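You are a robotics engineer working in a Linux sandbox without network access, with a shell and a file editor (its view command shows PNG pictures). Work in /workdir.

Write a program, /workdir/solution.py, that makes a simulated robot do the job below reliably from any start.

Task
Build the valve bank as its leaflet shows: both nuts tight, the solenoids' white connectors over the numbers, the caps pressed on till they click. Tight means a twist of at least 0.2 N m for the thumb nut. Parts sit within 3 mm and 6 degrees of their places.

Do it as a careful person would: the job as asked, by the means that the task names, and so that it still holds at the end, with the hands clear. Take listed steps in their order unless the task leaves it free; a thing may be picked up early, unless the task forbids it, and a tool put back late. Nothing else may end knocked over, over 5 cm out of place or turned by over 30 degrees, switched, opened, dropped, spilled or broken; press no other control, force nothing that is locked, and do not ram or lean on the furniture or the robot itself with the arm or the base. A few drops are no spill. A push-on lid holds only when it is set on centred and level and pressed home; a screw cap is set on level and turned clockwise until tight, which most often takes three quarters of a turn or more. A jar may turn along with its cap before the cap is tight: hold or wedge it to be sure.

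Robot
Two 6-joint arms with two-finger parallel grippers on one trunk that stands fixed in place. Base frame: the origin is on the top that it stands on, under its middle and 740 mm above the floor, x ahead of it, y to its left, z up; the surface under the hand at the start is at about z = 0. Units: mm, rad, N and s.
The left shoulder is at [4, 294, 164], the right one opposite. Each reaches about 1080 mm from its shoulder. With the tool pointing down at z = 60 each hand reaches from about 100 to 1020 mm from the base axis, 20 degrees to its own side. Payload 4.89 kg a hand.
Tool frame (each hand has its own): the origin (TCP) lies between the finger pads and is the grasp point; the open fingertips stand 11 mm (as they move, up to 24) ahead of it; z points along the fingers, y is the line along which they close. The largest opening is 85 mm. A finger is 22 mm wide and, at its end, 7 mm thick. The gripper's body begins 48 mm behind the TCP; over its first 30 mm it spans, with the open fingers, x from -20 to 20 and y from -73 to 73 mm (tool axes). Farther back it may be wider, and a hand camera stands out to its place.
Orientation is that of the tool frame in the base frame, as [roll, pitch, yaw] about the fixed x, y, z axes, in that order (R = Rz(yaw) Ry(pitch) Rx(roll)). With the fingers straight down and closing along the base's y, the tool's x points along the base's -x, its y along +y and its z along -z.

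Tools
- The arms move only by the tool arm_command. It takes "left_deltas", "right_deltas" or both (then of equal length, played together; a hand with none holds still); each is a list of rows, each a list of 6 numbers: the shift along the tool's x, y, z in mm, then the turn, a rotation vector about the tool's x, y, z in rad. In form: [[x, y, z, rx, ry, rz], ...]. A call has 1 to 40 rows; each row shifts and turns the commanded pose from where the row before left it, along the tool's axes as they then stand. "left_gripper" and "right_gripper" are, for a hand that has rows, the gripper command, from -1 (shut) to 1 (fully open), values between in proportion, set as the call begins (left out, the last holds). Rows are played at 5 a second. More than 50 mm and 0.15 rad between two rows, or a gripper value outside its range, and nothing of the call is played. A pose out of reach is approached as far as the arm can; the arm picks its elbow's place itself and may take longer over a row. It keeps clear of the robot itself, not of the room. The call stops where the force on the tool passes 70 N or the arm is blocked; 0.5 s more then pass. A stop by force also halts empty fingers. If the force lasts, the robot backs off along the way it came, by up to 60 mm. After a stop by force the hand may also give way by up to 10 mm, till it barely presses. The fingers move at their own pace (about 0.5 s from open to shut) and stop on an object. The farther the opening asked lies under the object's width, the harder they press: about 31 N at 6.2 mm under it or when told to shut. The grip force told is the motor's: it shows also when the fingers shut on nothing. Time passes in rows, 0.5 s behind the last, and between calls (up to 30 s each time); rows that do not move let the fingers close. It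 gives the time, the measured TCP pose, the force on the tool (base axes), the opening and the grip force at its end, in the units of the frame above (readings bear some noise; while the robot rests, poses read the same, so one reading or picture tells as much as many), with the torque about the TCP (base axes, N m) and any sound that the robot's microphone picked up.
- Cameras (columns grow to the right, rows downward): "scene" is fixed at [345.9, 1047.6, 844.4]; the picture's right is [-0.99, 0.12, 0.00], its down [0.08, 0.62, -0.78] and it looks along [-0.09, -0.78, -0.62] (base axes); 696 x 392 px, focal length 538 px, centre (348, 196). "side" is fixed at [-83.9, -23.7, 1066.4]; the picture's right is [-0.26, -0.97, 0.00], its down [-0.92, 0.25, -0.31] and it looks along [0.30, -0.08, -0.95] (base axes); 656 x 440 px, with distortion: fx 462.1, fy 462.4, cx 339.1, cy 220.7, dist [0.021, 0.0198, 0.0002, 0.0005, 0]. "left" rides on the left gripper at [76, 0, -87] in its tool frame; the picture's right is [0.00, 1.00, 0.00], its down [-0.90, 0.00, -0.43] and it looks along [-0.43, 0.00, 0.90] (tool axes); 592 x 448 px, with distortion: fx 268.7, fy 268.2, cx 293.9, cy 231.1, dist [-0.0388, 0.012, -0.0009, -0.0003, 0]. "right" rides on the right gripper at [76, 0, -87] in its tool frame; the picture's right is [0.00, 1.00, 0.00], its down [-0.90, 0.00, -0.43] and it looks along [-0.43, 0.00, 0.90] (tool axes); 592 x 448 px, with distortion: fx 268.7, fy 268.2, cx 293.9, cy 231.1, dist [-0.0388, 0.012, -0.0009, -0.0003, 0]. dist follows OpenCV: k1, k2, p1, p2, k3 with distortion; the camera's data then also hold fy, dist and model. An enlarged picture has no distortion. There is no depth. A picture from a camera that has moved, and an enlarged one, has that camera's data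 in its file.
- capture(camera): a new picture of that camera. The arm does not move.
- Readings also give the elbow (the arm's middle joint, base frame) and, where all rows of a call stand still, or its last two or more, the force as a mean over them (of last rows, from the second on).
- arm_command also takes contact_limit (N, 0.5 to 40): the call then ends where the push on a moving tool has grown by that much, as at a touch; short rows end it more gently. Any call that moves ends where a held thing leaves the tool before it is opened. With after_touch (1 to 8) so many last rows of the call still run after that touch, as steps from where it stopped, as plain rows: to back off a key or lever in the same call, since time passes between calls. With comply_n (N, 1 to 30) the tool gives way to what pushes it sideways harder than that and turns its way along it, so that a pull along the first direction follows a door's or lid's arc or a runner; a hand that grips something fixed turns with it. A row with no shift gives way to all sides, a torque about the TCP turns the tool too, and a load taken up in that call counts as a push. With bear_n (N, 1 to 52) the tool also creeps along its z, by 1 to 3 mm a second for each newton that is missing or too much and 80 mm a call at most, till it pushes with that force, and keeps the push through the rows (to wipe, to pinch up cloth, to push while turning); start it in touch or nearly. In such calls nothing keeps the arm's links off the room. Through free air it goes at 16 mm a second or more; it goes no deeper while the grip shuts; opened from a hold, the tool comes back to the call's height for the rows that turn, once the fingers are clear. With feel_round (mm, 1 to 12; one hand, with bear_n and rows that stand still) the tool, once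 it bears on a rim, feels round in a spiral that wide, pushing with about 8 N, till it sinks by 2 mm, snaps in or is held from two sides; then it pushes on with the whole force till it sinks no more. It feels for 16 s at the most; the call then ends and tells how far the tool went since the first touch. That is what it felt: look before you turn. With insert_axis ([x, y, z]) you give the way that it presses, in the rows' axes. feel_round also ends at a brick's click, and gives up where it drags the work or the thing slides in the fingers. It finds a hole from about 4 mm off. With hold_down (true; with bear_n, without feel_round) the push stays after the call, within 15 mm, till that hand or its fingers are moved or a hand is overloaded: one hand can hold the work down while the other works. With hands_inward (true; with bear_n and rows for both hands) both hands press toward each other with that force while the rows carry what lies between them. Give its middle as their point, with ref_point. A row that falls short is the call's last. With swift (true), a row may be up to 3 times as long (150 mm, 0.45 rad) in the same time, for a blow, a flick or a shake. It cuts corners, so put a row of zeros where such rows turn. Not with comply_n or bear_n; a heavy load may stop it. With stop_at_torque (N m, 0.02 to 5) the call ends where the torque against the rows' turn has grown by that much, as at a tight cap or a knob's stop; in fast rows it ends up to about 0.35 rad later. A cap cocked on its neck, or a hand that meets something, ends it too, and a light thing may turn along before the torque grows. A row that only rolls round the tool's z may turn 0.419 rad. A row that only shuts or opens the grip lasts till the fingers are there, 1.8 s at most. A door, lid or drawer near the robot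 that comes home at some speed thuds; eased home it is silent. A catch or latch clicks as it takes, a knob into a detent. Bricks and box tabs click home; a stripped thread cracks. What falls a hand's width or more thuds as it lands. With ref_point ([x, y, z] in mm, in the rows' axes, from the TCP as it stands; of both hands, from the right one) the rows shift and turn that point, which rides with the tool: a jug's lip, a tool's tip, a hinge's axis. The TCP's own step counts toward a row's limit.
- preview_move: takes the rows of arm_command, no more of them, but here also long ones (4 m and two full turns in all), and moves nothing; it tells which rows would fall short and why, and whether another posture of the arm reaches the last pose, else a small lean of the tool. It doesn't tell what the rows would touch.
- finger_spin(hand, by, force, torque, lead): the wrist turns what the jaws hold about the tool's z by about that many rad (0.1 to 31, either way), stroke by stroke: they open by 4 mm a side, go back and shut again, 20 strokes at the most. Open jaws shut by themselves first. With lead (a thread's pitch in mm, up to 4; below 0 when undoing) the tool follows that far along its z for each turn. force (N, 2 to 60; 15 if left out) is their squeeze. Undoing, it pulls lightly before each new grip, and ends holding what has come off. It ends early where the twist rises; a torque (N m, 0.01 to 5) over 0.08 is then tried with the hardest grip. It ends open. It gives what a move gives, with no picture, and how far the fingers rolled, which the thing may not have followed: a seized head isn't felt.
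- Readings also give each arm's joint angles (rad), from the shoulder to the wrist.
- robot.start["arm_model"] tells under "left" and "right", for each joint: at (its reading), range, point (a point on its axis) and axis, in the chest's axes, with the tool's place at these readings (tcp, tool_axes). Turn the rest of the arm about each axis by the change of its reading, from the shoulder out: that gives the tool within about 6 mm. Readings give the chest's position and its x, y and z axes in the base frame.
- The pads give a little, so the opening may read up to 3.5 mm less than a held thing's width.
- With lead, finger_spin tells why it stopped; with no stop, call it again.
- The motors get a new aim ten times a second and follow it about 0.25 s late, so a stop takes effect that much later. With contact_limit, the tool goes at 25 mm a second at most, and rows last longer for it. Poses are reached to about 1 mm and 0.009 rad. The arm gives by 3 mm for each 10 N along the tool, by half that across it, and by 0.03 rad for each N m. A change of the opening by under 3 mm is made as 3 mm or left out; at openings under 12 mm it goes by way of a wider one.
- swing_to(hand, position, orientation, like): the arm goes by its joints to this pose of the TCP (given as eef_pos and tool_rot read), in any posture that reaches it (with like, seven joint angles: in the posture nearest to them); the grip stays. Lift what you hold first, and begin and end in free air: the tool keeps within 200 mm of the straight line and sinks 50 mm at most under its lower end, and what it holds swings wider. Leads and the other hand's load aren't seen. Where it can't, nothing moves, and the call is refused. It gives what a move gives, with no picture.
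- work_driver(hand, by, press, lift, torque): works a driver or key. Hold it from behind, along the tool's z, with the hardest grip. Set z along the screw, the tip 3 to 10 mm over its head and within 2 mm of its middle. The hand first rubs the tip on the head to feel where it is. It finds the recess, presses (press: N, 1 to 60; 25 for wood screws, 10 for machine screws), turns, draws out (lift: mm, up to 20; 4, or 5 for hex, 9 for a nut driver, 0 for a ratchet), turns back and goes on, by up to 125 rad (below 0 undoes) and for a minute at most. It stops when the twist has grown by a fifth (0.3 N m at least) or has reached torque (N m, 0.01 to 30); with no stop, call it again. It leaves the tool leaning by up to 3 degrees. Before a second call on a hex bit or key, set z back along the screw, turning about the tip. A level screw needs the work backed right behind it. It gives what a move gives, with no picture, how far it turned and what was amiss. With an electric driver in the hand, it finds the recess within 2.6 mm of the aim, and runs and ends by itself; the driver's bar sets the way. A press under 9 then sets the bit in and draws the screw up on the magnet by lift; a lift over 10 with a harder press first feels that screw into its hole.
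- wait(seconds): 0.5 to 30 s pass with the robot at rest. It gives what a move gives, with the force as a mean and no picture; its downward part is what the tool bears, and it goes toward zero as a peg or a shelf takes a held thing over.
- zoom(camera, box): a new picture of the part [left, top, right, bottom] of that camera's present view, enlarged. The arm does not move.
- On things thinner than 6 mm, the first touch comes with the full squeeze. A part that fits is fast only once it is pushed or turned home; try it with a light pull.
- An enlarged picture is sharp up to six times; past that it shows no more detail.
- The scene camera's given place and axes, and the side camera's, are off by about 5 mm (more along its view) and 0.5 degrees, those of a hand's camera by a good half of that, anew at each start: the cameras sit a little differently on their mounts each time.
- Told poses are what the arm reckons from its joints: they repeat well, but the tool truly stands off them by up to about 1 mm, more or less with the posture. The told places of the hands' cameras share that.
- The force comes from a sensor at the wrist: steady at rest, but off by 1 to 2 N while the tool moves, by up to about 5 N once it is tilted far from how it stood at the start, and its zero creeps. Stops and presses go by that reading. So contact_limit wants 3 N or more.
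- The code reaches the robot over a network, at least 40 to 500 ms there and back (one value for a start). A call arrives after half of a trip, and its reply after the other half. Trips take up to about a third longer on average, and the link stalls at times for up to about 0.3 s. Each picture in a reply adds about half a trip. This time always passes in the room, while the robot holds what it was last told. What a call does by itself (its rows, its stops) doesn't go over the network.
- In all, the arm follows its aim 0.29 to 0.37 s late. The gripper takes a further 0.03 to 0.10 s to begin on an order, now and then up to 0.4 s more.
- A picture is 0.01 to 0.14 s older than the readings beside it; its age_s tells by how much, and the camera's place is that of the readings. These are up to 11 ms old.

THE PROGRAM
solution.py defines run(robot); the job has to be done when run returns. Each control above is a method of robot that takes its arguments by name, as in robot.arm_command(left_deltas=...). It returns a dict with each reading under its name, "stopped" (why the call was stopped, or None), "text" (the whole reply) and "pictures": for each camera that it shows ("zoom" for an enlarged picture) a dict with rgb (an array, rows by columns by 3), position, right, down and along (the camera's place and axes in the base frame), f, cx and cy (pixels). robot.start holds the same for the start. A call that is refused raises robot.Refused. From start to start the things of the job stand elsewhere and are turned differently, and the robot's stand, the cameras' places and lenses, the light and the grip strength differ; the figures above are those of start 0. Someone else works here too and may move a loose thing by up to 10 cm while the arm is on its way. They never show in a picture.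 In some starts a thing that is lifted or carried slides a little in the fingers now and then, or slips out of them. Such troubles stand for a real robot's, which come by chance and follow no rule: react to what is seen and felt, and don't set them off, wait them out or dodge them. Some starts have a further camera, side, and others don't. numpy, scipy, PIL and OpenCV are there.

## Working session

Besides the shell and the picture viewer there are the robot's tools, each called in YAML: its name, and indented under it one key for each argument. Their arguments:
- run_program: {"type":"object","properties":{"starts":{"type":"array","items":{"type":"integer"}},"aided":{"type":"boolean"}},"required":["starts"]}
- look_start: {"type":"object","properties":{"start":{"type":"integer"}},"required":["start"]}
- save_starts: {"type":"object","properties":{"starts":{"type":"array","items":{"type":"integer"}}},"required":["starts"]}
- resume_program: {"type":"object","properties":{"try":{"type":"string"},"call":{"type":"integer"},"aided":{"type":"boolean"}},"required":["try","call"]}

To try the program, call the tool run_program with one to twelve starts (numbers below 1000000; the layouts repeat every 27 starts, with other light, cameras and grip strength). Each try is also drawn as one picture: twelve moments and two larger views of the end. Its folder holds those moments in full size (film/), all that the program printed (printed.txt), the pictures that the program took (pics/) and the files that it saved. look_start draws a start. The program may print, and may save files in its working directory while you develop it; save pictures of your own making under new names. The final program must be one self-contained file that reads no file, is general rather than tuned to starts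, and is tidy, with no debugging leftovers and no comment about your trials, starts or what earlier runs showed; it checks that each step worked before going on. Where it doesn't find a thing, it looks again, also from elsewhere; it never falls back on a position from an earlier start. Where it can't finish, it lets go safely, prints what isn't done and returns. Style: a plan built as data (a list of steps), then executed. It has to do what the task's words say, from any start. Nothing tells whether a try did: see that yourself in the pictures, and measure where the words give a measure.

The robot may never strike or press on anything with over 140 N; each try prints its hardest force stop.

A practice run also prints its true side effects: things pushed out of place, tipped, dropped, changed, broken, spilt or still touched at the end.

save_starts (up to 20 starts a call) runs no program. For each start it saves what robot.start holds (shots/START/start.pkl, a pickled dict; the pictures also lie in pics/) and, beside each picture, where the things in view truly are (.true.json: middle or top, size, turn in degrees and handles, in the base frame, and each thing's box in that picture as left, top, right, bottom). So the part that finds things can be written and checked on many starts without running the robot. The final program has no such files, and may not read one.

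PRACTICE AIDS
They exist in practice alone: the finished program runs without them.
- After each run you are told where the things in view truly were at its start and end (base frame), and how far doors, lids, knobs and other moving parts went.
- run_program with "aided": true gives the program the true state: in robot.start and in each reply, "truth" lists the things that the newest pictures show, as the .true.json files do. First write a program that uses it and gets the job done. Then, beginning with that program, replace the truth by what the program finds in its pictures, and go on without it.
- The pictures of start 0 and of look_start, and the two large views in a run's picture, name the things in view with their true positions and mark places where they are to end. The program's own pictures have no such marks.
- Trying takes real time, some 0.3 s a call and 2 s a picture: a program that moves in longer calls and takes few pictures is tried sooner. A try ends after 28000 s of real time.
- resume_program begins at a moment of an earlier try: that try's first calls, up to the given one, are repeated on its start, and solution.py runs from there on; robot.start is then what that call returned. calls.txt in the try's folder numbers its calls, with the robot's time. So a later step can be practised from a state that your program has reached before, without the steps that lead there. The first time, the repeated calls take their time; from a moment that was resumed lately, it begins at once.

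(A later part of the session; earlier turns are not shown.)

```bash
cd /workdir && cat src/i_bench.py
```

```text
# ---------------------------------------------------------------- the bench

START_HEIGHT, SURVEY_HEIGHT, CRUISE_HEIGHT = 340.0, 430.0, 100.0
REAR, LEFT_END, MOST_SLANT = -330.0, 700.0, 0.85
MAST = [(MAST_FOOT, np.eye(4)), rod_between(MAST_POLE[0][0], MAST_POLE[1][0], 25)]


def posts(radius):
    """The ground within a radius of the arms' feet."""
    return [(Shape([Rod(radius, 0, 100, 'any')]), shift(*arm_foot(side))) for side in SIDES.values()]


class Bench:
    """What is known of the bench. Of the two arms `arm` works, while `idle` stands parked."""

    def __init__(self, arm, idle):
        self.arm, self.idle = arm, idle
        self.top = np.array([[-45.0, -520.0], [400.0, LEFT_END]])
        self.bounds = np.array([[REAR, -515.0], [700.0, LEFT_END]])
        self.manifold = self.leaflet = self.hold = self.open_seat = None
        self.floor = START_HEIGHT - 40
        self.furniture, self.loose, self.fitted, self.failures = [], [], [], []
        self.leeway = 0.0

    def things(self, but=None):
        """All that stands on the bench, as shapes with their poses."""
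        fixed = [] if self.manifold is None else [(MANIFOLD, self.manifold), (FITTINGS, self.manifold)]
        return (self.furniture + [thing for thing in fixed if thing[0] is not but]
                + [part.thing for part in self.fitted + self.loose if part is not but])

    def screens(self, but=None):
        return MAST + arm_screens(self.idle.side, self.idle.joints) + self.things(but)

    def room(self, arm, opening, but=None, slack=0.0, **options):
        other = self.idle.joints if arm is self.arm else PARKED
        return Room(arm.side, other, self.things(but), self.bounds, opening, slack=self.leeway + slack, **options)

    def travel(self, goal, opening=None):
        """Takes the working hand to a pose, high over the loose things."""
        load = self.hold and apply(self.hold.held, self.hold.kind.shape.skin)
        width = max(self.arm.opening, opening or 0)
        room = self.room(self.arm, width, load=load, floor=self.floor, finger_margin=10, body_margin=15)
        self.arm.travel(goal, room, opening)

    @contextmanager
    def trying(self, tool):
        """Remembers a pose of the hand if work there goes wrong, so that others are preferred."""
        try:
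            yield
        except Trouble:
            self.failures.append((self.arm, tool))
            raise

    def swap(self):
        """Parks the working arm, so that the other one can work."""
        self.travel(forward(self.arm.side, PARKED)[0][0])
        self.arm, self.idle = self.idle, self.arm

    def look(self, points=None, but=None):
        view = self.arm.look(points)
        view.screens += self.screens(but)
        return view

    def reaches(self, pose):
        """Takes the open hand to a pose, if it can get there."""
        try:
            if np.isfinite(self.room(self.arm, FULL_OPENING).crowding([pose])[0]):
                self.travel(pose, FULL_OPENING)
                return True
        except NoRoute:
            pass
        return False

    def views_from(self, poses, but=None):
        """Yields a picture from each of the poses that the hand can get to."""
        return (self.look(but=but) for pose in poses if self.reaches(pose))

    def raise_hands(self):
        for arm in (self.arm, self.idle):
            if arm.pose[2, 3] < START_HEIGHT:
                arm.glide(shift(z=START_HEIGHT - arm.pose[2, 3]) @ arm.aim)
        self.arm, self.idle = self.idle, self.arm
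        self.swap()

    def find_fixtures(self):
        """Finds the manifold, the leaflet, the cartons and the wall."""
        poses = [hand_pose((x, y, SURVEY_HEIGHT), yaw) for x, yaw in ((215, 0), (290, -0.4), (150, 0.3))
                 for y in (230, -20, -270)]
        charts = []
        for view in self.views_from(poses):
            charts.append(Chart(view, self.top))
            if len(charts) >= 3:
                found = find_manifold(charts), find_leaflet(charts), find_cartons(charts)
                if all(each is not None for each in found):
                    break
        else:
            raise Trouble('the manifold, the leaflet or the cartons are nowhere to be seen')
        self.manifold, self.leaflet, front = found
        cartons = Shape([box(CARTON_DEPTH, 2400, 0, CARTON_HEIGHT, 'any', x=CARTON_DEPTH / 2)])
        self.furniture = [(LEAFLET_STAND, self.leaflet), (cartons, shift(x=front - 3))]
        self.top[1, 0], self.bounds[1, 0], self.floor = front, front + CARTON_DEPTH, CRUISE_HEIGHT
        views = [chart.view for chart in charts]
        close = self.calibrate(views)
        for view in views + close:
            view.pose = view.told @ self.arm.mount
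            view.screens = [thing for thing in view.screens if thing[0] is not FITTINGS]
        self.manifold = right_way_round([Chart(view, self.top) for view in close], self.manifold)
        wall = find_wall([Chart(view, self.top) for view in views], (200, front - 20))
        if wall is not None:
            self.top[0, 1] = self.bounds[0, 1] = wall

    def calibrate(self, earlier=()):
        """Finds how the camera sits on the hand from views of the manifold; returns the new ones."""
        x, y = self.manifold[:2, 3]
        poses = [hand_pose((x + 20, y, z), yaw * self.arm.side)
                 for yaw, z in ((0, 330), (-1.9, 215), (-0.6, 185), (0.7, 215))]
        views = list(self.views_from(poses, but=MANIFOLD))

        def manifold(values):
            return self.manifold @ twist([values[0], values[1], 0, 0, 0, values[2]])

        def fitted(start):
            return fit_edges([*earlier, *views], MANIFOLD,
                             lambda values, view: inverse(view.told @ twist(values[3:])) @ manifold(values),
                             [10, 10, 0.1, 3, 3, 3, 0.01, 0.01, 0.01], 2 * (8, 6, 4, *FINE_REACHES), start)

        fit = max(map(fitted, [0, *6 * np.eye(2, 9), *-6 * np.eye(2, 9)]), key=attrgetter('support'))
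        if len(views) < 3 or fit.support < 0.6:
            raise Trouble(f'the {self.arm.name} camera does not show the manifold well')
        self.manifold, self.arm.mount = manifold(fit.values), twist(fit.values[3:])
        return views

    def read_leaflet(self):
        """The solenoids in the order of the stations, as the leaflet's view from above has them."""
        panel = apply(self.leaflet @ ABOVE_PANEL, [[x, y, 0] for x in (-190, 190) for y in (-90, 90)])
        x, y, _ = panel.mean(0)
        poses = [hand_pose((x - back, y + aside, z), -aside / 300, 0.15)
                 for back, z in ((150, 300), (110, 380)) for aside in (60, 160, -60)]
        for view in self.views_from(poses):
            white = Chart(view, self.top).white
            view.screens = self.arm.own_screens(self.arm.pose, FULL_OPENING)
            sheet, _ = refine([view], LEAFLET, self.leaflet, (8, 8, 0, 0, 0, 0.03), (10, 6, 4, 2))
            order = solenoid_order(self.arm.look(panel), sheet, white)
            if order:
                return order
        raise Trouble('the leaflet cannot be read')

    def levels_under(self, chart, cell, kind):
        """The heights of the surfaces on which a thing that shows in a cell may stand."""
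        def foot(level):
            return chart.point(cell, level + 12) - 12 * UP

        levels = {0.0, REST_HEIGHT} if kind is BAR else {0.0}
        for shape, pose in self.things() if kind.pinches else []:
            for solid in shape.solids:
                if isinstance(solid, Box) and solid.colour in ('black', 'steel', 'tan', 'blue'):
                    level = pose[2, 3] + solid.high[2]
                    if stands(pose) and solid_gap(solid, apply(inverse(pose), foot(level))) < 6:
                        levels.add(level)
        seat = self.open_seat.pose[:3, 3]
        if kind is self.open_seat.kind and norm(foot(seat[2]) - seat) < 25:
            levels.add(seat[2])
        return sorted(levels)

    def examine(self, chart, cell, colour, expected=()):
        """Enlarges what shows at a cell of a chart; the part that it is, or None."""
        kinds = [kind for kind in KINDS if kind.colour in kindred(colour)]
        reach = max(kind.shape.radius for kind in kinds) + 25
        point = chart.point(cell, 12)
        close = Chart(self.look(ring(reach, 12, *point[:2], 8)[0]), self.top, chart.white)
        cells = close.blobs(kindred(colour), 5, 80)
        if not cells:
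            return None
        cell = min(cells, key=lambda cell: norm(cell - close.cells(point)))
        return identify(close, cell, [(kind, level) for kind in kinds
                                      for level in self.levels_under(close, cell, kind)], expected)

    def observe(self):
        """Brings the list of loose things up to date with what the camera sees; returns the chart."""
        known, self.loose = self.loose, []
        chart = Chart(self.look(), self.top)
        self.loose = [part for part in known
                      if chart.view.slant(part.middle) > MOST_SLANT or chart.shows(*part.thing) > -0.5]
        chart.erase([part.thing for part in self.loose])
        for colours in dict.fromkeys(kindred(kind.colour) for kind in KINDS):
            for cell in chart.blobs(colours, 6, 120)[:10]:
                point = chart.point(cell, 12)
                is_on_bench = ((self.top[0] - 60 < point[:2]) & (point[:2] < self.top[1])).all()
                if (is_on_bench and chart.view.slant(point) < MOST_SLANT and chart.has(colours, cell)
                        and any(self.lacks(kind) for kind in KINDS if kind.colour in colours)):
                    part = self.examine(chart, cell, colours[0])
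                    if part:
                        chart.erase([each.thing for each in self.note(part)])
        return chart

    def sight(self, part):
        """Looks afresh at a listed part from near by; returns what is there now, or None."""
        chart = self.observe()
        if part not in self.loose:
            return None
        self.loose.remove(part)
        found = self.examine(chart, chart.cells(part.middle), part.kind.colour, [part])
        if found is None:
            pose, fit = part.refit(self.look(part.frame), 2)
            found = Part(part.kind, pose, part.merit) if fit.support > 0.7 and fit.count > 30 else None
        if found and found.kind.mouth:
            found.pose = self.which_way_up(found, part.pose)
        return found and self.note(found)[0]

    def which_way_up(self, part, expected):
        """The pose of a part that has a mouth, by a close look at the end that faces the camera."""
        toward = self.arm.view_from(self.arm.pose).eye - part.middle
        over = part.kind.turned_over(part.pose, toward)
        if abs(over[:3, 2] @ toward) < 0.72 * norm(toward):
            return over if over[:3, 2] @ expected[:3, 2] > 0.9 else part.pose
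        gaping, plain = sorted((part.pose, over), key=lambda pose: pose[:3, 2] @ toward)
        view = self.look(apply(gaping, ring(12, 0, 0, 0, 8)[0]))
        gaping, _ = Part(part.kind, gaping).refit(view, 2)
        debug('mouth', part, (gaping, plain), toward, view)
        return gaping if circle_contrast(view, gaping, part.kind.mouth) > 0.45 else plain

    def seen_on_seat(self, part):
        """How a part stands on its seat, looked for from several sides; None if it doesn't show."""
        sides = [hand_pose((*part.middle[:2], 200), yaw * self.arm.side) for yaw in (0, -1.4, -0.7)]
        turned = [Part(part.kind, part.pose @ turn(z=2 * PI * k / ROUND)) for k in range(ROUND // part.kind.spins)]
        for _ in itertools.chain([self.arm.pose], filter(self.reaches, sides)):
            view = self.look(part.frame)
            fits = [each.refit(view, 0.7, 3) for each in turned]
            pose, fit = max(fits, key=lambda each: each[1].count * (each[1].support - 0.5))
            debug('confirm', part, pose, fit, view)
            if fit.support > 0.6 and fit.count > 20:
                return Part(part.kind, pose)
        return None

    def note(self, part):
        """Lists a part, in place of what was taken to be there; returns what it has listed."""
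        parts = [part]
        if part.kind is BAR and abs(part.pose[2, 3] - REST_HEIGHT) < 1:
            parts.append(Part(BAR_REST, shift(z=-REST_HEIGHT) @ part.pose))
        for new in parts:
            self.loose = [old for old in self.loose if old.kind.colour not in kindred(new.kind.colour)
                          or norm(old.middle[:2] - new.middle[:2]) > 15] + [new]
        return parts

    def lacks(self, kind):
        return sum(part.kind is kind for part in self.loose + self.fitted) < kind.count

    def spots(self, spacing):
        """A grid of points just over the bench."""
        xs, ys = (np.arange(low + 15, high, spacing) for low, high in self.top.T)
        return np.array([[x, y, 10] for x in xs for y in ys if abs(y - self.manifold[1, 3]) < 600])

    def search(self):
        """Looks the bench over, with one hand and then the other, till all the parts are listed."""
        spots = self.spots(30)
        unseen = 1 / (1 + (norm(spots[:, :2] - self.arm.pose[:2, 3]) / 250) ** 2)
        for is_second in (False, True):
            if is_second:
                self.swap()
            lookouts = self.lookouts(spots)
            for _ in range(min(7, len(lookouts))):
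                pose, seen = lookouts.pop(np.argmax([unseen @ seen for _, seen in lookouts]))
                unseen[seen] *= 0.02
                if self.reaches(pose):
                    self.observe()
                if not any(map(self.lacks, PARTS)):
                    return

    def lookouts(self, spots):
        """Poses high over the bench, each with the spots that show well from it."""
        poses = [hand_pose((x, self.manifold[1, 3] + y, SURVEY_HEIGHT), yaw) for x in (130, 230, 330)
                 for y in range(-420, 421, 140) for yaw in (0, PI / 2, PI, -PI / 2)]
        costs = self.room(self.arm, FULL_OPENING, body_margin=25).crowding(poses)
        lookouts = []
        screens = [thing for thing in self.screens() if thing[0] is not MANIFOLD and thing[0].radius > 60]
        for pose in itertools.compress(poses, costs < 0.3):
            view = self.arm.view_from(pose)
            view.screens += screens
            shown = view.inside(view.project(spots), 25) & ~view.screened(spots)
            lookouts.append((pose, shown & (view.slant(spots) < 0.69)))
        return lookouts

    def free_spots(self, near):
        """A few places, not far from a point, where a part can stand with room all round."""
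        spots = self.spots(25)
        gaps = [shape_gap(spots, *thing) for thing in self.things() + posts(190) + MAST]
        gaps += [spots[:, 0] - 60, 500 - np.abs(spots[:, 1] - self.manifold[1, 3])]
        gaps = np.min(gaps, axis=0)
        merits = np.where(gaps > 35, np.minimum(gaps, 80) - 0.03 * norm(spots - near), -np.inf)
        chosen = []
        while len(chosen) < 6 and np.isfinite(merits.max()):
            chosen.append(spots[merits.argmax()] * [1, 1, 0])
            merits[norm(spots - chosen[-1]) < 110] = -np.inf
        return chosen
```

```bash
cd /workdir && cat src/h_chart.py; cat tmp/i7.py; cat tmp/i1.py; cat tmp/i5.py
```

```text
# ---------------------------------------------------------------- finding things

# Hues (degrees) once the bench's own colour is divided out.
HUES = {'red': (-20, 15), 'tan': (15, 36.5), 'brass': (36.5, 46.7), 'yellow': (46.7, 65),
        'green': (110, 165), 'blue': (218, 255)}
# A gleam can make brass look yellow, and the reverse.
KINDRED = {'brass': ('brass', 'yellow'), 'yellow': ('brass', 'yellow')}
LEAST_SATURATION, BLACK_LEVEL = 0.3, 0.5
CHART_CELLS, LEAST_MERIT, SURE_MERIT, PROPPED_DOUBT = 800, 0.7, 1.2, 0.22
Guess = namedtuple('Guess', 'agreed area pose')
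agreed = attrgetter('agreed')


def kindred(colour):
    return KINDRED.get(colour, (colour,))


def disc(radius):
    size = 2 * int(round(radius)) + 1
    return cv2.getStructuringElement(cv2.MORPH_ELLIPSE, (size, size))


def fill(canvas, cells, value):
    corners = cv2.convexHull(np.clip(cells * 16, -1e6, 1e6).astype(np.int32))
    cv2.fillConvexPoly(canvas, corners, value, shift=4)


class Chart:
    """A picture laid flat on the bench, with a mask for each colour.

    The colours of the view's screens, the things already known, are left out of the masks.
    `blind` marks where they, or the picture's border, may hide something.
    """

    def __init__(self, view, bench, white=None):
        self.view, self.eye = view, view.eye
        middle = view.on_level(view.size / 2, 0)
        self.cell = 0.9 * norm(middle - self.eye) / view.focal[0]
        self.origin = middle[:2] - self.cell * CHART_CELLS / 2
        steps = np.arange(CHART_CELLS) * self.cell
        self.x, self.y = np.meshgrid(self.origin[0] + steps, self.origin[1] + steps)
        pixels = view.project(np.dstack([self.x, self.y, 0 * self.x]))
        outside = ~view.inside(pixels)
        self.blind = outside | self.shadow(view.screens, 2)
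        bare = (~self.blind & (bench[0, 0] < self.x) & (self.x < bench[1, 0])
                & (bench[0, 1] < self.y) & (self.y < bench[1, 1]))
        rgb = view.sample(pixels) + 6
        if white is None:
            white = np.median(rgb[bare] if bare.sum() > 500 else rgb[~outside], axis=0)
        self.white = white
        hue, saturation, self.light = cv2.split(cv2.cvtColor(rgb / white, cv2.COLOR_RGB2HSV))
        hue = (hue + 30) % 360 - 30
        self.masks = {colour: (low < hue) & (hue <= high) & (saturation > LEAST_SATURATION) & ~outside
                      for colour, (low, high) in HUES.items()}
        # Black plastic is a little bluer than the bench, a shadow a little warmer.
        bluish = (rgb[..., 2] / white[2]) / (rgb[..., 1] / white[1]) - 1
        self.masks['black'] = (self.light < BLACK_LEVEL + np.minimum(1.5 * bluish, 0.1)) & (saturation < 0.4) & bare
        self.erase(view.screens)

    def erase(self, things):
        """Takes the things' colours out of the masks."""
        self.agreements = {}
        for colour, mask in self.masks.items():
            mask &= ~self.shadow(things, 4, None if colour == 'black' else ('any', *kindred(colour)))

    def mask(self, colours):
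        return np.any([self.masks[colour] for colour in colours], axis=0)

    def cells(self, points):
        """Where points show in the chart."""
        reach = self.eye[2] / np.maximum(self.eye[2] - points[..., 2:], 1.0)
        return (self.eye[:2] + (points[..., :2] - self.eye[:2]) * reach - self.origin) / self.cell

    def point(self, cell, z):
        """The point at height z that shows in a cell."""
        out = self.origin + np.asarray(cell) * self.cell - self.eye[:2]
        return np.r_[self.eye[:2] + out * (1 - z / self.eye[2]), z]

    def shadow(self, things, margin, colours=None):
        """The cells that the things' solids, or those of some colours, cover."""
        canvas = np.zeros((CHART_CELLS, CHART_CELLS), np.uint8)
        for shape, pose in things:
            for solid, hull in zip(shape.solids, shape.hulls):
                points = apply(pose, hull)
                if (colours is None or solid.colour in colours) and points[:, 2].min() < self.eye[2]:
                    fill(canvas, self.cells(points), 1)
        return cv2.dilate(canvas, disc(margin / self.cell)) > 0

    def blobs(self, colours, width, least_area):
        """The middle cells of the patches of some colours that are so wide, the largest first."""
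        mask = cv2.morphologyEx(self.mask(colours).astype(np.uint8), cv2.MORPH_OPEN,
                                disc(width / 2 / self.cell))
        _, _, stats, middles = cv2.connectedComponentsWithStats(mask)
        areas = stats[1:, cv2.CC_STAT_AREA] * self.cell ** 2
        return [middles[k + 1] for k in np.argsort(-areas) if areas[k] > least_area]

    def has(self, colours, cell):
        """Whether the masks of some colours still have something round a cell."""
        (left, top), (right, bottom) = (np.maximum(cell + way * 8 / self.cell, 0).astype(int) for way in (-1, 1))
        return self.mask(colours)[top:bottom, left:right].mean() > 0.2

    def agreement(self, colour):
        """What each cell says for a solid of a colour; for a grey one it can only speak against."""
        if colour not in self.agreements:
            if colour in self.masks:
                covered = self.blind | self.mask(self.masks)
                votes = np.select([self.masks[colour], self.mask(kindred(colour)), covered], [1, 0.4, -0.2], -1)
            else:
                votes = -0.5 * self.mask(HUES)
            self.agreements[colour] = votes.astype(np.float32)
        return self.agreements[colour]

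    def match(self, shape, pose, reach):
        """Slides a shape over the bench to where its colours agree best with the chart.

        `agreed` is the area (mm2) that agrees less that which doesn't, `area` its coloured area.
        """
        hulls = [self.cells(apply(pose, hull)) for hull in shape.hulls]
        low, high = np.vstack(hulls).min(0), np.vstack(hulls).max(0)
        slack = int(reach / self.cell) + 1
        low, high = np.floor(low).astype(int), np.ceil(high).astype(int) + 1
        if (high - low).max() > 2 * CHART_CELLS:
            return Guess(0.0, 1.0, pose)
        drawn = np.zeros((high - low)[::-1], np.uint8)
        colours = [solid.colour for solid in shape.solids]
        for index in shape.far_to_near(apply(inverse(pose), self.eye)):
            fill(drawn, hulls[index] - low, colours.index(colours[index]) + 1)
        scores = sum(cv2.matchTemplate(window(self.agreement(colour), low - slack, high + slack),
                                       (drawn == colours.index(colour) + 1).astype(np.float32),
                                       cv2.TM_CCORR) for colour in set(colours))
        _, best, _, place = cv2.minMaxLoc(scores)
        z = apply(pose, shape.middle)[2]
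        slide = (np.array(place) - slack) * self.cell * (1 - z / self.eye[2])
        coloured = np.isin(drawn, [k + 1 for k, colour in enumerate(colours) if colour in self.masks])
        return Guess(best * self.cell ** 2, (coloured.sum() + 1) * self.cell ** 2, shift(*slide) @ pose)

    def align(self, shape, guess, step):
        """Betters a guess that is turned off by up to a step, as far as the shape's size calls for."""
        while step * shape.radius > 5:
            step /= 2
            poses = [shape.moved(guess.pose, [0, 0, 0, 0, 0, way * step]) for way in (-1, 1)]
            guess = max([guess] + [self.match(shape, pose, 12) for pose in poses], key=agreed)
        return guess

    def shows(self, shape, pose):
        """Near 1 where the shape's colours are there, near -1 where they are seen to be missing."""
        guess = self.match(shape, pose, 3)
        return guess.agreed / guess.area

    def placed(self, shape, pose, colour, cell):
        """The pose, shifted over the bench till the shape's solids of a colour show in a cell."""
        points = np.vstack([hull for solid, hull in zip(shape.solids, shape.hulls)
                            if solid.colour == colour])
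        anchor = apply(pose, (points.min(0) + points.max(0)) / 2)
        return shift(*(self.point(cell, anchor[2]) - anchor)) @ pose


def window(image, low, high):
    """A part of an image, which may reach over its border."""
    return cv2.warpAffine(image, np.float32([[1, 0, -low[0]], [0, 1, -low[1]]]), tuple(map(int, high - low)),
                          flags=cv2.INTER_NEAREST, borderValue=-0.2)


def best_supported(fits):
    """Of fits of a large shape, the pose that the pictures bear out best; None if none will do."""
    fits = [(fit.support, pose) for pose, fit in fits if fit.support > 0.5 and fit.count > 150]
    return max(fits, key=lambda each: each[0])[1] if fits else None


def find_manifold(charts):
    """The manifold's pose, perhaps end for end; None if it doesn't show."""
    fits = []
    for chart in charts:
        ahead = shift(*chart.view.on_level(chart.view.size * [0.5, 0.35], 0))
        pose = max((chart.match(MANIFOLD, ahead @ turn(z=yaw), 300)
                    for yaw in np.arange(60) * PI / 60), key=agreed).pose
        guess = max((chart.match(MANIFOLD, pose @ turn(z=yaw), 20) for yaw in (-0.025, 0, 0.025)),
                    key=agreed)
        fits.append(refine([chart.view], MANIFOLD, guess.pose, (8, 8, 0, 0, 0, 0.05), (8, 6, 4)))
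    return best_supported(fits)


def right_way_round(charts, pose):
    """Of the manifold's two ways round, that which has its silencer and ports where they show."""
    def shown(way):
        return sum((chart.masks[colour] & chart.shadow([(FITTINGS, way)], 1, [colour])).sum()
                   for chart in charts for colour in ('brass', 'blue'))

    return max((pose, pose @ turn(z=PI)), key=shown)


def lights_at(charts, points):
    """How light the charts show rows of points; masked where they don't show them."""
    lights = []
    for chart in charts:
        column, row = np.clip(chart.cells(points), 0, CHART_CELLS - 1).astype(int).transpose(2, 0, 1)
        lights.append(np.ma.masked_array(chart.light[row, column], chart.blind[row, column]))
    return np.ma.hstack(lights)


def find_leaflet(charts):
    """The leaflet's pose, found by its yellow cap and its dark view from above; or None."""
    panel = apply(ABOVE_PANEL, [[x, y, 0] for x in range(-120, 121, 30) for y in (-30, 0, 30)])
    paper = apply(ABOVE_PANEL, [[x, y, 0] for x in range(-120, 121, 30) for y in (-90, 90)])
    fits = []
    for chart in charts:
        for cell in chart.blobs(['yellow'], 8, 400):
            poses = [chart.placed(LEAFLET, turn(z=yaw) @ LEAFLET_SLOPE, 'yellow', cell)
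                     for yaw in np.linspace(-0.8, 0.8, 81) - PI / 2]
            dark, light = (lights_at(charts, np.array([apply(pose, points) for pose in poses]))
                           for points in (panel, paper))
            contrast = (light.mean(1) - 2 * light.std(1) - dark.mean(1)).filled(-1)
            fits.append(refine([each.view for each in charts], LEAFLET, poses[contrast.argmax()],
                               (8, 8, 0, 0, 0, 0.05), (12, 8, 6, 4)))
    return best_supported(fits)


def solenoid_order(view, sheet, white):
    """The solenoids that a picture of the leaflet shows at the stations; None if it is unclear."""
    square = np.dstack([*np.meshgrid(np.arange(-18.0, 19), np.arange(-15.0, 16)), np.zeros((31, 37))])
    order = []
    for x in STATIONS:
        rgb = view.sample(view.project(apply(sheet @ ABOVE_PANEL @ shift(x), square))) + 6
        hue, saturation, _ = cv2.split(cv2.cvtColor(rgb / white, cv2.COLOR_RGB2HSV))
        hue = (hue + 30) % 360 - 30
        shares = {colour: np.mean((HUES[colour][0] < hue) & (hue <= HUES[colour][1])
                                  & (saturation > LEAST_SATURATION)) for colour in ('red', 'green')}
        colour = max(shares, key=shares.get) if max(shares.values()) > 0.15 else 'black'
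        order += [kind for kind in SOLENOIDS if kind.colour == colour]
    return order if len(set(order)) == len(SOLENOIDS) else None


def find_cartons(charts):
    """How far ahead the row of cartons begins; None if it doesn't show."""
    fronts = []
    for chart in charts:
        card = (chart.masks['tan'] | chart.masks['brass']).astype(np.uint8)
        wide = cv2.morphologyEx(card, cv2.MORPH_OPEN, np.ones((int(90 / chart.cell),) * 2, np.uint8))
        wide = cv2.dilate(wide, np.ones((1, int(200 / chart.cell)), np.uint8))
        strip = cv2.morphologyEx(card, cv2.MORPH_OPEN, np.ones((int(40 / chart.cell), 1), np.uint8))
        _, labels = cv2.connectedComponents(strip)
        cartons = np.isin(labels, labels[(wide & strip) > 0])
        fronts += list(chart.x[0, cartons.argmax(1)[cartons.any(1)]])
    return np.percentile(fronts, 20) if fronts else None


def find_wall(charts, span):
    """Where, to the robot's right, the light bench ends at a dark wall; None if it doesn't show."""
    sides = np.arange(-450.0, -900.0, -4.0)
    points = np.dstack([*np.meshgrid(np.linspace(*span, 30), sides), np.zeros((len(sides), 30))])
    light = np.ma.log(np.ma.median(lights_at(charts, points), axis=1))
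    drops = (light[:-2] - light[2:]).filled(0)
    return sides[drops.argmax() + 1] if drops.max() > 0.15 else None


def rest_poses(kind, attitude):
    """The poses in which a kind of thing rests on the origin, turned all the way round."""
    spins = len(kind.alike(attitude))
    count = 1 if spins == ROUND else 24
    return [turn(z=2 * PI / spins * k / count) @ kind.resting(attitude) for k in range(count)]


def edge_evidence(view, shape, pose):
    """The length (mm) of a shape's edges that a picture shows, less that which it lacks."""
    _, pixels, normals = outline(view, shape, inverse(view.pose) @ pose)
    if len(pixels) == 0:
        return 0.0
    scale = view.scale(apply(pose, shape.middle))
    gaps, strengths = nearest_edges(view, pixels, normals, 2 * scale)
    there = np.clip(strengths / view.grain / 4 - 0.5, 0, 1) * (np.abs(gaps) < max(scale, 1.2))
    return (there - 0.55).sum() * shape.spacing


def propped_poses(shape, pose):
    """A resting pose with each of its sides raised in turn, as when it leans on something."""
    flat = max(pose[:2, :3].T, key=norm)
    for way in np.array([[*flat, 0], [-flat[1], flat[0], 0]]):
        span = np.ptp(apply(pose, shape.corners) @ way)
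        for rise, sign in itertools.product((9, 24, 48, 85) if span > 150 else (9, 24), (-1, 1)):
            yield shape.moved(pose, np.r_[0, 0, 0, np.cross(way, UP) * np.arctan(sign * rise / span)])


def best_guesses(chart, cell, options, attitudes_of):
    """The poses in which the (kind, level) options best cover a patch of colour, with their kinds."""
    guesses = []
    for kind, level in options:
        for attitude in attitudes_of(kind):
            poses = [chart.placed(kind.shape, shift(z=level) @ pose, kind.colour, cell)
                     for pose in rest_poses(kind, attitude)]
            matches = [chart.match(kind.shape, pose, 6 + kind.shape.radius / 3) for pose in poses]
            around = [each.agreed for each in matches]
            peaks = (around >= np.roll(around, 1)) & (around >= np.roll(around, -1))
            guesses += [(chart.align(kind.shape, guess, 0.13), kind) for guess in itertools.compress(matches, peaks)]
    return sorted(guesses, key=lambda each: -each[0].agreed)


def identify(chart, cell, options, expected=()):
    """The part that best explains a patch of colour, of the (kind, level) options; or None.

    Where no resting pose is convincing, propped ones are tried, and those of the expected parts.
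    """
    guesses = best_guesses(chart, cell, options, attrgetter('attitudes'))
    most = guesses[0][0].agreed

    def judged(kind, pose, tilt):
        pose, _ = refine([chart.view], kind.shape, pose, (3, 3, 0, tilt, tilt, 0.15), (3, 2, 1.5, 1))
        guess = chart.match(kind.shape, pose, 0)
        edges = edge_evidence(chart.view, kind.shape, pose) / np.sqrt(most) / 10
        bias = -PROPPED_DOUBT if tilt else 0.04 * stands(pose)
        return guess.agreed / most + edges + bias, Part(kind, kind.plain(pose), guess.agreed / guess.area + edges)

    found = sorted((judged(kind, guess.pose, 0) for guess, kind in guesses[:20]
                    if guess.agreed > max(0.6 * most, 0.2 * guess.area)), key=itemgetter(0), reverse=True)
    if found and found[0][1].merit < SURE_MERIT:
        found += [judged(part.kind, chart.match(part.kind.shape, pose, 12).pose, 0.15) for _, part in found[:3]
                  for pose in propped_poses(part.kind.shape, part.pose) if part.kind.pinches]
        found += [judged(part.kind, part.pose, 0.15) for part in expected]
        found += [judged(kind, guess.pose, 0.15)
                  for guess, kind in best_guesses(chart, cell, options, attrgetter('leanings'))[:10]]
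    best = max(found, key=itemgetter(0))[1] if found else None
    return best if best and best.merit > LEAST_MERIT else None


def circle_contrast(view, pose, radius):
    """How clearly a picture shows a circle about a pose's origin, at both ends of its diameters."""
    outward = ring(1, 0, 0, 0, 160)[0]
    centres = np.array(list(itertools.product(*[np.linspace(-1.5, 1.5, 13)] * 2, [0])))[:, None]
    inner, outer = (np.sqrt(view.sample(view.project(apply(pose, centres + each * outward))) + 8)
                    for each in (radius - 0.3, radius + 0.5))
    sectors = norm((inner - outer).reshape(len(centres), 2, -1, 8, 3).mean(3))
    return np.percentile(sectors.min(1), 65, axis=1).max()

exec(open('/workdir/dev/ids.py').read())
import copy
SH={'old':CAP.shape,'a':Shape([Rod(9.5,0,14.5,'yellow')],[Circle(4.2,0),Circle(8,16)]),'b':Shape([Rod(9.5,0,14.5,'yellow'),Rod(8,14.5,16,'yellow')],[Circle(4.2,0)]),
    'c':Shape([Rod(9.5,0,15,'yellow')],[Circle(4.2,0),Circle(8,16)])}
F=[]
for f in sorted(glob.glob('runs/043_start*/log.txt')):
    n=0
    for l in open(f):
        m=re.search(r' id (\d+) brass.*-> \(.cap',l)
        if m and n<34: F.append(f[:-7]+'id%03d.pkl'%int(m[1])); n+=1
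R=[]
for f in F[int(sys.argv[1])::2]:
    c,cell,opts,t=case(f)
    if not t or t[0]!='cap' or t[1][2]>12 or 10<t[3]<80 or 100<t[3]<170: continue
    row=[t[3],c.view.slant(t[1]),c.eye[2]]
    for n,sh in SH.items():
        K=copy.copy(CAP); K.shape=sh
        G=best_guesses(c,cell,[(K,0)],attrgetter('attitudes')); most=G[0][0].agreed; best={True:-9,False:-9}
        for g,k in G[:6]:
            pose,fit=refine([c.view],sh,g.pose,(3,3,0,0,0,.15),(3,2,1.5,1)); s=c.match(sh,pose,0).agreed/most+edge_evidence(c.view,sh,pose)/np.sqrt(most)/10+.04*stands(pose)
            ok=(abs(pose[2,2])>.5)==(abs(t[3]-90)>45); best[ok]=max(best[ok],s)
        row.append(best[True]-best[False])
    R.append(row)
np.save(f'tmp/i7_{sys.argv[1]}.npy',R)
exec(open('/workdir/dev/ids.py').read())
LEAST_MERIT=-9
F=sorted(glob.glob(sys.argv[2])); k=int(sys.argv[1]); R=[]; t0=time.time()
for f in F[k::2]:
    c,cell,opts,t=case(f); p=identify(c,cell,opts); j=judge(p,t)
    if not j[0] and opts[0][0].colour!='tan': print(f[5:],round(c.eye[2]),t and (t[0],t[3]),'->',p and (p.kind.name,p.middle.round(),round(float(p.merit),2)),np.round(j[1:]))
    elif p: R.append((p.kind.name,p.merit,j[1],c.eye[2]))
for n in KN:
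    x=np.array([r[1:] for r in R if r[0]==n])
    if len(x): print(n,len(x),'merit',np.percentile(x[:,0],[0,10,50]),'err near',x[x[:,2]<300,1].max(initial=0).round(1),'far',x[:,1].max().round(1))
print(len(R),time.time()-t0)
exec(open('/workdir/dev/ids.py').read())
LEAST_MERIT=-9
for f in sys.argv[1:]:
    t0=time.time(); c,cell,opts,t=case('runs/'+f+'.pkl'); p=identify(c,cell,opts); j=judge(p,t)
    print(f,t,'->',p and (p.kind.name,p.middle.round(),round(float(p.merit),2)),np.round(j[1:]),round(time.time()-t0,1))
```

```bash
cd /workdir && cat src/l_job.py src/k_handling.py
```

```text
# ---------------------------------------------------------------- the actions of a step

# Once its `actions` are through, a step's part stands at `seat`, in the manifold's frame.
# On its way down there it meets the bank at the height `entry`.
Step = namedtuple('Step', 'title actions kind seat entry')
DEPTH_TOLERANCE, CAP_HEIGHT = 3.5, 16.0
PITCH, ROLL_ROW, ROLL_END, TIGHT = 1.0, 0.41, 2.9, 0.2
SLOW_ROLL = [0, 0, 0, 0, 0, 0.06]


def fetch(bench, step):
    """Gets a part into the fingers in a grip that suits its seat, by way of free spots if need be."""
    seat = bench.manifold @ step.seat
    bench.open_seat = Part(step.kind, seat)
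    for _ in range(8):
        move = approach(bench, step.kind, seat)
        if move.grip.width == 0:
            drag(bench, move)
            continue
        with bench.trying(move.place @ move.grip.pose):
            take(bench, move)
        if move.goal is None:
            return
        lift(bench)
        set_down(bench)
    raise Trouble(f'no {step.kind.name} can be got into a good grip')


def offer(bench, step):
    """Brings the held part right over its seat, unless it is a nut that is on its thread already."""
    arm, hold = bench.arm, bench.hold
    if is_threaded(bench):
        return
    lift(bench)
    seat = bench.manifold @ step.seat
    crowding, place = onto_seat(bench, arm, step.kind, hold.grip, seat, SLACK)
    with bench.trying(place @ hold.grip.pose):
        if not np.isfinite(crowding):
            raise Trouble(f'there is no room at the seat of the {step.kind.name}')
        over = shift(z=step.entry + 10 - seat[2, 3]) @ place @ hold.grip.pose
        bench.travel(shift(z=STEM_TOP + 30 - step.entry) @ over)
        if arm.probe(over, 8):
            raise Trouble(f'something is in the way over the seat of the {step.kind.name}')
    if hold.has_slid():
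        raise Trouble(f'the {step.kind.name} has slid in the fingers')
    view = bench.look(but=MANIFOLD)
    view.screens.append(hold.part.thing)
    manifold, fit = refine([view], MANIFOLD, bench.manifold, (2, 2, 0, 0, 0, 0.01), FINE_REACHES)
    debug('manifold', manifold, fit, view)
    if fit.support < 0.5:
        raise Trouble('the manifold does not show where it should be')
    over, bench.manifold = manifold @ inverse(bench.manifold) @ over, manifold
    arm.glide(over, 50)
    arm.settle(over)


def lower(bench, step):
    """Lowers the held part onto its seat; where it catches, it is eased or felt in."""
    arm, hold = bench.arm, bench.hold
    level = step.seat[2, 3]
    tolerance = np.clip(0.3 * (step.entry - level), DEPTH_TOLERANCE, 2 * DEPTH_TOLERANCE)
    arm.heard.clear()
    arm.probe(shift(z=level - DEPTH_TOLERANCE - hold.part.pose[2, 3]) @ arm.aim, TOUCH_FORCE)
    for options in ({'comply_n': 3}, {'feel_round': 4}, {'comply_n': 3}):
        tool = arm.bear(6 if step.kind in (NUT, CAP) else 10, **options)
        debug('left', (tool @ hold.held)[2, 3] - level)
        if not grips_part(arm, hold.grip):
            raise Trouble(f'the {step.kind.name} has slipped out of the fingers')
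        if (tool @ hold.held)[2, 3] < level + tolerance:
            return
    raise Trouble(f'the {step.kind.name} does not go onto its seat')


def release(bench, step):
    let_go(bench)


def start_thread(bench, step):
    """Turns the held nut onto its thread under a light push, and tries it with a pull."""
    arm = bench.arm
    axis = shift(*bench.hold.held[:2, 3])
    row = untwist(axis @ twist([0, 0, PITCH * ROW_TURN / (2 * PI), 0, 0, ROW_TURN]) @ inverse(axis))
    count = np.clip(int((ROLL_END + arm.side * arm.joints[5]) / ROW_TURN), 1, ROWS_A_CALL)
    arm.play([row] * count, bear_n=5, stop_at_torque=TIGHT)
    arm.aim = arm.pose
    debug('started')
    if not is_threaded(bench):
        raise Trouble('the thumb nut has not caught its thread')
    debug('pulled')


def roll_rows(arm, way):
    """Rows that roll the hand as far as it goes, following the thread: clockwise for a way of 1."""
    count = int((ROLL_END + way * arm.side * arm.joints[5]) / ROLL_ROW)
    return [way * ROLL_ROW * np.array([0, 0, PITCH / (2 * PI), 0, 0, 1])] * max(count, 0)


def grip_anew(arm, grip):
    """Rolls the open hand back round a nut, and shuts it."""
    arm.grip(grip.opening)
    rows = roll_rows(arm, -1)
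    if rows and arm.play(rows):
        raise Trouble('the hand met something as it rolled back')
    arm.grip(0)
    if not grips_part(arm, grip):
        raise Trouble('the thumb nut is not between the fingers')


def wrench(arm):
    """Whether a gripped nut resists a tight twist; if so, it is turned on well past that."""
    slack = arm.torque
    stopped = arm.play([SLOW_ROLL] * 20, stop_at_torque=1.1 * TIGHT)
    debug('check', stopped)
    if not (stopped and 'torque grew' in stopped):
        return False
    for _ in range(6):
        arm.play([SLOW_ROLL] * 6)
        debug('wrench', None)
        if arm.torque - slack > 1.6 * TIGHT:
            break
    return True


def screw_tight(bench, step):
    """Runs a started nut down its thread stroke by stroke, and wrenches it tight."""
    arm, grip = bench.arm, next(grips(NUT, [UPRIGHT], [0.0], ROOMY))
    tool = hand_pose((bench.manifold @ step.seat @ grip.pose)[:3, 3] + PITCH * UP, heading(arm.aim) + PI)
    arm.glide(shift(z=arm.aim[2, 3] - tool[2, 3]) @ tool, 50, grip.opening)
    if arm.probe(tool, TOUCH_FORCE):
        raise Trouble('the fingers came down on something at the thumb nut')
    arm.settle(tool, turn_within=1)
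    for _ in range(14):
        grip_anew(arm, grip)
        stopped = arm.play(roll_rows(arm, 1), stop_at_torque=TIGHT)
        debug('stroke', stopped)
        if stopped:
            grip_anew(arm, grip)
            if wrench(arm):
                arm.grip(grip.opening)
                return
    raise Trouble('the thumb nut does not get tight')


def press_on(bench, step):
    """Presses the cap on its stem with the shut fingertips, till it clicks."""
    arm = bench.arm
    top = (bench.manifold @ step.seat @ shift(z=CAP_HEIGHT))[:3, 3]
    arm.withdraw(22)
    arm.grip(0)
    arm.glide(hand_pose(top + (tip_ahead(0) + 6) * UP, heading(arm.aim) + PI), 50)
    arm.probe(shift(z=-12) @ arm.aim, 4, speed=10)
    for force in (26, 34, 44):
        arm.bear(force)
        debug('press', force, arm.pose[2, 3] - tip_ahead(0))
        if any('snap' in sound or 'click' in sound for sound in arm.heard):
            arm.withdraw(10)
            arm.grip(40)
            return
    raise Trouble('the cap does not click')


def confirm(bench, step):
    """Looks whether a part sits where the step was to leave it, and lists it as fitted."""
    lift(bench)
    part = Part(step.kind, bench.manifold @ step.seat)
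    seen = bench.seen_on_seat(part)
    if seen is None:
        raise Trouble(f'the {step.kind.name} does not show on its seat')
    off = untwist(inverse(part.pose) @ seen.pose)
    if norm(off[:3]) > 4 or abs(off[5]) > 0.06:
        bench.note(seen)
        raise Trouble(f'the {step.kind.name} does not sit right')
    bench.fitted.append(part)


# ---------------------------------------------------------------- the job

SEAT = (fetch, offer, lower, release, confirm)
THREAD = (fetch, offer, lower, start_thread, release)
TIGHTEN = (screw_tight, confirm)
CLICK = (fetch, offer, lower, release, press_on, confirm)
PATIENCE = 24


def make_plan(solenoids):
    """The leaflet's steps, with the solenoids in the order of the stations."""
    stations = list(enumerate(STATIONS, 1))
    plan = [Step(f'cartridge into bore {n}', SEAT, CARTRIDGE, shift(x, 0, 22), DECK) for n, x in stations]
    plan += [Step('clamp bar over the stems', SEAT, BAR, shift(z=BAR_TOP - 8), STEM_TOP)]
    for n, x in enumerate(STUDS, 1):
        plan += [Step(f'thumb nut onto stud {n}', THREAD, NUT, shift(x, 0, STUD_TOP - 0.7), STUD_TOP),
                 Step(f'thumb nut {n} tight', TIGHTEN, NUT, shift(x, 0, BAR_TOP), STUD_TOP)]
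    plan += [Step(f'{kind.name} onto station {n}', SEAT, kind, shift(x, 0, BAR_TOP), STEM_TOP)
             for kind, (n, x) in zip(solenoids, stations)]
    plan += [Step(f'cap onto station {n}', CLICK, CAP, shift(x, 0, 91.7), STEM_TOP) for n, x in stations]
    return plan


def survey(arms):
    """Gets to know the bench, if need be anew with the other hand; returns it and the plan."""
    for attempt in range(4):
        bench = Bench(*(arms[::-1] if attempt % 2 else arms))
        try:
            bench.raise_hands()
            bench.find_fixtures()
            bench.swap()
            bench.calibrate()
            return bench, make_plan(bench.read_leaflet())
        except Exception as trouble:
            print(f'Survey: {trouble}')
    return None, None


def carry_out(bench, step):
    """Does one step, beginning it anew after each mishap; returns whether it is done.

    After an impasse all the loose parts are sought afresh, and the hand makes do with less room.
    """
    patience, is_stuck, bench.leeway = PATIENCE, False, 0.0
    while patience > 0:
        try:
            if patience < PATIENCE:
                recover(bench)
            if is_stuck:
                bench.loose = [thing for thing in bench.loose if thing.kind not in PARTS]
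            for action in step.actions:
                action(bench, step)
            return True
        except Exception as trouble:
            print(f'{step.title}: {trouble}')
            is_stuck = isinstance(trouble, Impasse)
            patience -= 5 if is_stuck else 1
            bench.leeway = SLACK if is_stuck else bench.leeway
    return False


def stand_clear(bench):
    """Sets down what is still held, and parks the working arm beside the other."""
    for _ in range(4):
        try:
            recover(bench)
            bench.swap()
            return
        except Exception as trouble:
            print(f'Standing clear: {trouble}')


def run(robot):
    bench, plan = survey([Arm(robot, name) for name in SIDES])
    if bench is None:
        print('Not done: the whole valve bank, as the bench could not be made out.')
        return
    while plan and carry_out(bench, plan[0]):
        debug('done', plan[0])
        plan.pop(0)
    stand_clear(bench)
    print(f'Not done: {", ".join(step.title for step in plan)}.' if plan else 'The valve bank is built.')


# ---------------------------------------------------------------- taking and setting down

TOUCH_FORCE, DRAG_FORCE, SLACK = 5.0, 8.0, 2.5


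class Hold:
    """A part in the fingers. `held` is its pose in the tool's frame."""

    def __init__(self, arm, move, place):
        self.arm, self.move, self.kind = arm, move, move.part.kind
        centring = shift(y=-(inverse(arm.pose) @ place @ move.grip.pose)[1, 3])
        self.held = centring @ inverse(arm.pose) @ place
        self.frame = apply(inverse(arm.pose), self.part.frame)
        view = self.look()
        place, fit = self.part.refit(view, 2)
        self.held = inverse(arm.pose) @ place
        self.scale = view.scale(self.part.middle)
        _, pixels, normals = outline(view, self.kind.shape, inverse(view.pose) @ place)
        gaps, strengths = nearest_edges(view, pixels, normals, self.scale)
        crosswise = (np.abs(normals[:, 1]) > 0.7) & (strengths > EDGE_CONTRAST) & (np.abs(gaps) < self.scale)
        self.marks = (pixels + gaps[:, None] * normals)[crosswise], normals[crosswise]
        debug('gripped', self, fit, view)

    @property
    def part(self):
        return Part(self.kind, self.arm.pose @ self.held)

    @property
    def grip(self):
        """The grip as it has turned out."""
        return self.move.grip._replace(pose=inverse(self.held))

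    def look(self):
        return self.arm.look(apply(self.arm.pose, self.frame))

    def has_slid(self):
        """Whether the part's edges have left the places where they showed when it was gripped."""
        view = self.look()
        gaps, strengths = nearest_edges(view, *self.marks, 1.5 * self.scale)
        still = (np.abs(gaps) < 0.5 * self.scale) & (strengths > EDGE_CONTRAST / 2)
        debug('gauge', view, still, gaps / self.scale)
        return still.sum() < 0.5 * len(still)


def grips_part(arm, grip):
    return grip.width - 4 < arm.opening < grip.width + 2.5


def is_threaded(bench):
    """Whether the held part is a nut that stays where it is under a light pull."""
    return bench.hold.kind is NUT and bench.arm.probe(bench.arm.aim @ shift(z=-12), 9, speed=8)


def come_over(bench, tool, opening=None):
    """Takes the hand to where it can come straight down to a pose."""
    bench.travel(hover(tool), opening)
    if not bench.arm.accepts([tool @ shift(z=-back) for back in (70, 35, 0)]):
        raise NoRoute(f'the {bench.arm.name} hand cannot come down there')


def approach(bench, kind, seat):
    """Brings the open hand over the part to be moved next; returns the move, as seen from there."""
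    for _ in range(5):
        if any(map(bench.lacks, PARTS)):
            bench.search()
        seated = bench.lacks(kind) and bench.seen_on_seat(bench.open_seat)
        if seated:
            bench.note(seated)
        move = choose_move(bench, kind, seat)
        if move.arm is not bench.arm:
            bench.swap()
        with bench.trying(move.place @ move.grip.pose):
            come_over(bench, move.place @ move.grip.pose, move.grip.opening)
        part = bench.sight(move.part)
        if part and part.kind is move.part.kind:
            place = min(part.kind.twins(part.pose), key=partial(apart, move.place))
            costs = grip_costs(bench, bench.arm, part.kind, move.grip, [place], part, SLACK)
            if apart(place, move.place) < 15 and np.isfinite(costs[0]):
                return move._replace(part=part, place=place)
        debug('replan', part and part.middle, move.part.middle)
    raise Trouble(f'no {kind.name} is found where it was seen')


def take(bench, move):
    """Comes down over a part, with a last look on the way, and grips it."""
    arm, grip, part = bench.arm, move.grip, Part(move.part.kind, move.place)
    if arm.probe(part.pose @ grip.pose @ shift(z=-NEAR_HEIGHT), 8):
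        raise Trouble(f'something is in the way over the {part.kind.name}')
    view = bench.look(part.frame, but=move.part)
    level, free = part.refit(view, 2), part.refit(view, 3, 6)
    place, fit = free if free[1].support > level[1].support + 0.12 else level
    debug('near', move, place, fit, view)
    bench.loose.remove(move.part)
    if fit.support < 0.55:
        raise Trouble(f'the {part.kind.name} is no longer where it was seen')
    near = place @ grip.pose @ shift(z=-NEAR_HEIGHT)
    arm.glide(near, 50)
    arm.settle(near, within=0.6)
    touched = arm.probe(arm.aim @ shift(z=NEAR_HEIGHT), TOUCH_FORCE)
    if (inverse(near) @ arm.pose)[2, 3] < NEAR_HEIGHT - 8:
        raise Trouble(f'the fingers came down on something at the {part.kind.name}')
    if touched:
        arm.withdraw(1.5)
    arm.grip(0)
    if not grips_part(arm, grip):
        raise Trouble(f'the fingers missed the {part.kind.name}')
    bench.hold = Hold(arm, move, place)


def lift(bench):
    """Draws the hand back along its fingers, till it is high over the bench."""
    arm = bench.arm
    tips = apply(arm.pose, [0, 0, tip_ahead(arm.opening)])
    lowest = min(tips[2], bench.hold.part.corners[:, 2].min()) if bench.hold else tips[2]
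    clear = STEM_TOP + 40 if norm(tips[:2] - bench.manifold[:2, 3]) < 140 else HOVER_HEIGHT
    if lowest < clear - 5:
        arm.withdraw((clear - lowest) / -arm.pose[2, 2])


def let_go(bench):
    bench.arm.grip(bench.hold.grip.opening)
    bench.hold = None


def drag(bench, move):
    """Presses the shut fingertips on a part and drags it toward its goal."""
    arm, kind, tool = bench.arm, move.part.kind, move.place @ move.grip.pose
    way = shift(*(move.goal - move.place)[:2, 3])
    bench.loose.remove(move.part)
    bench.failures.append((arm, tool))  # should it not help, the next try is a different one
    if not arm.probe(tool @ shift(z=PRESS_GAP + 6), TOUCH_FORCE):
        raise Trouble(f'the {kind.name} is no longer where it was seen')
    if (inverse(tool) @ arm.pose)[2, 3] < -5:
        raise Trouble(f'the fingers came down on something at the {kind.name}')
    arm.play(arm.rows_to(way @ arm.aim, 30), bear_n=DRAG_FORCE)
    debug('dragged', way[:2, 3])
    arm.aim = arm.pose
    bench.note(Part(kind, kind.plain(way @ move.place)))
    lift(bench)


def set_down(bench):
    """Stands the held part where its move was to end, or else on a free spot, or where it was."""
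    arm, hold = bench.arm, bench.hold
    goals = [] if hold.move.goal is None else [hold.move.goal]
    spare = open_places(bench, hold.kind, (goals or [UPRIGHT])[0], hold.move.part.middle)
    costs_of = partial(grip_costs, bench, arm, hold.kind, hold.grip)
    costs = np.r_[costs_of(goals, slack=SLACK), costs_of(spare) + 4 + 0.02 * np.arange(len(spare)),
                  costs_of([hold.move.place], slack=SLACK) + 15]
    if not np.isfinite(costs).any():
        raise Impasse(f'there is no room to set the {hold.kind.name} down')
    place = [*goals, *spare, hold.move.place][costs.argmin()]
    tool = place @ hold.grip.pose
    with bench.trying(tool):
        come_over(bench, tool)
        if not arm.probe(shift(z=10) @ tool, 6):
            arm.probe(shift(z=-8) @ tool, 4, speed=15)
        if hold.kind is BAR and stands(place):
            arm.bear(10)  # levels it, should it have tipped in the fingers
        if arm.pose[2, 3] - tool[2, 3] > 12:
            corners = hold.kind.shape.corners
            bench.furniture.append((Shape([Box(corners.min(0) - 8, corners.max(0) + 8, 'grey')]), place))
            raise Trouble(f'something is in the way where the {hold.kind.name} was to stand')
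    let_go(bench)
    bench.note(Part(hold.kind, hold.kind.left_alone(place)))
    lift(bench)


def recover(bench):
    """Gets the hand clear after a mishap, and sets down what it still holds."""
    arm = bench.arm
    if bench.hold and (not grips_part(arm, bench.hold.grip) or is_threaded(bench)):
        bench.hold = None
    if not bench.hold and arm.reading('grip_force') > 5:
        arm.grip(arm.opening + FINGER_ROOM)
    lift(bench)
    if bench.hold:
        set_down(bench)
```

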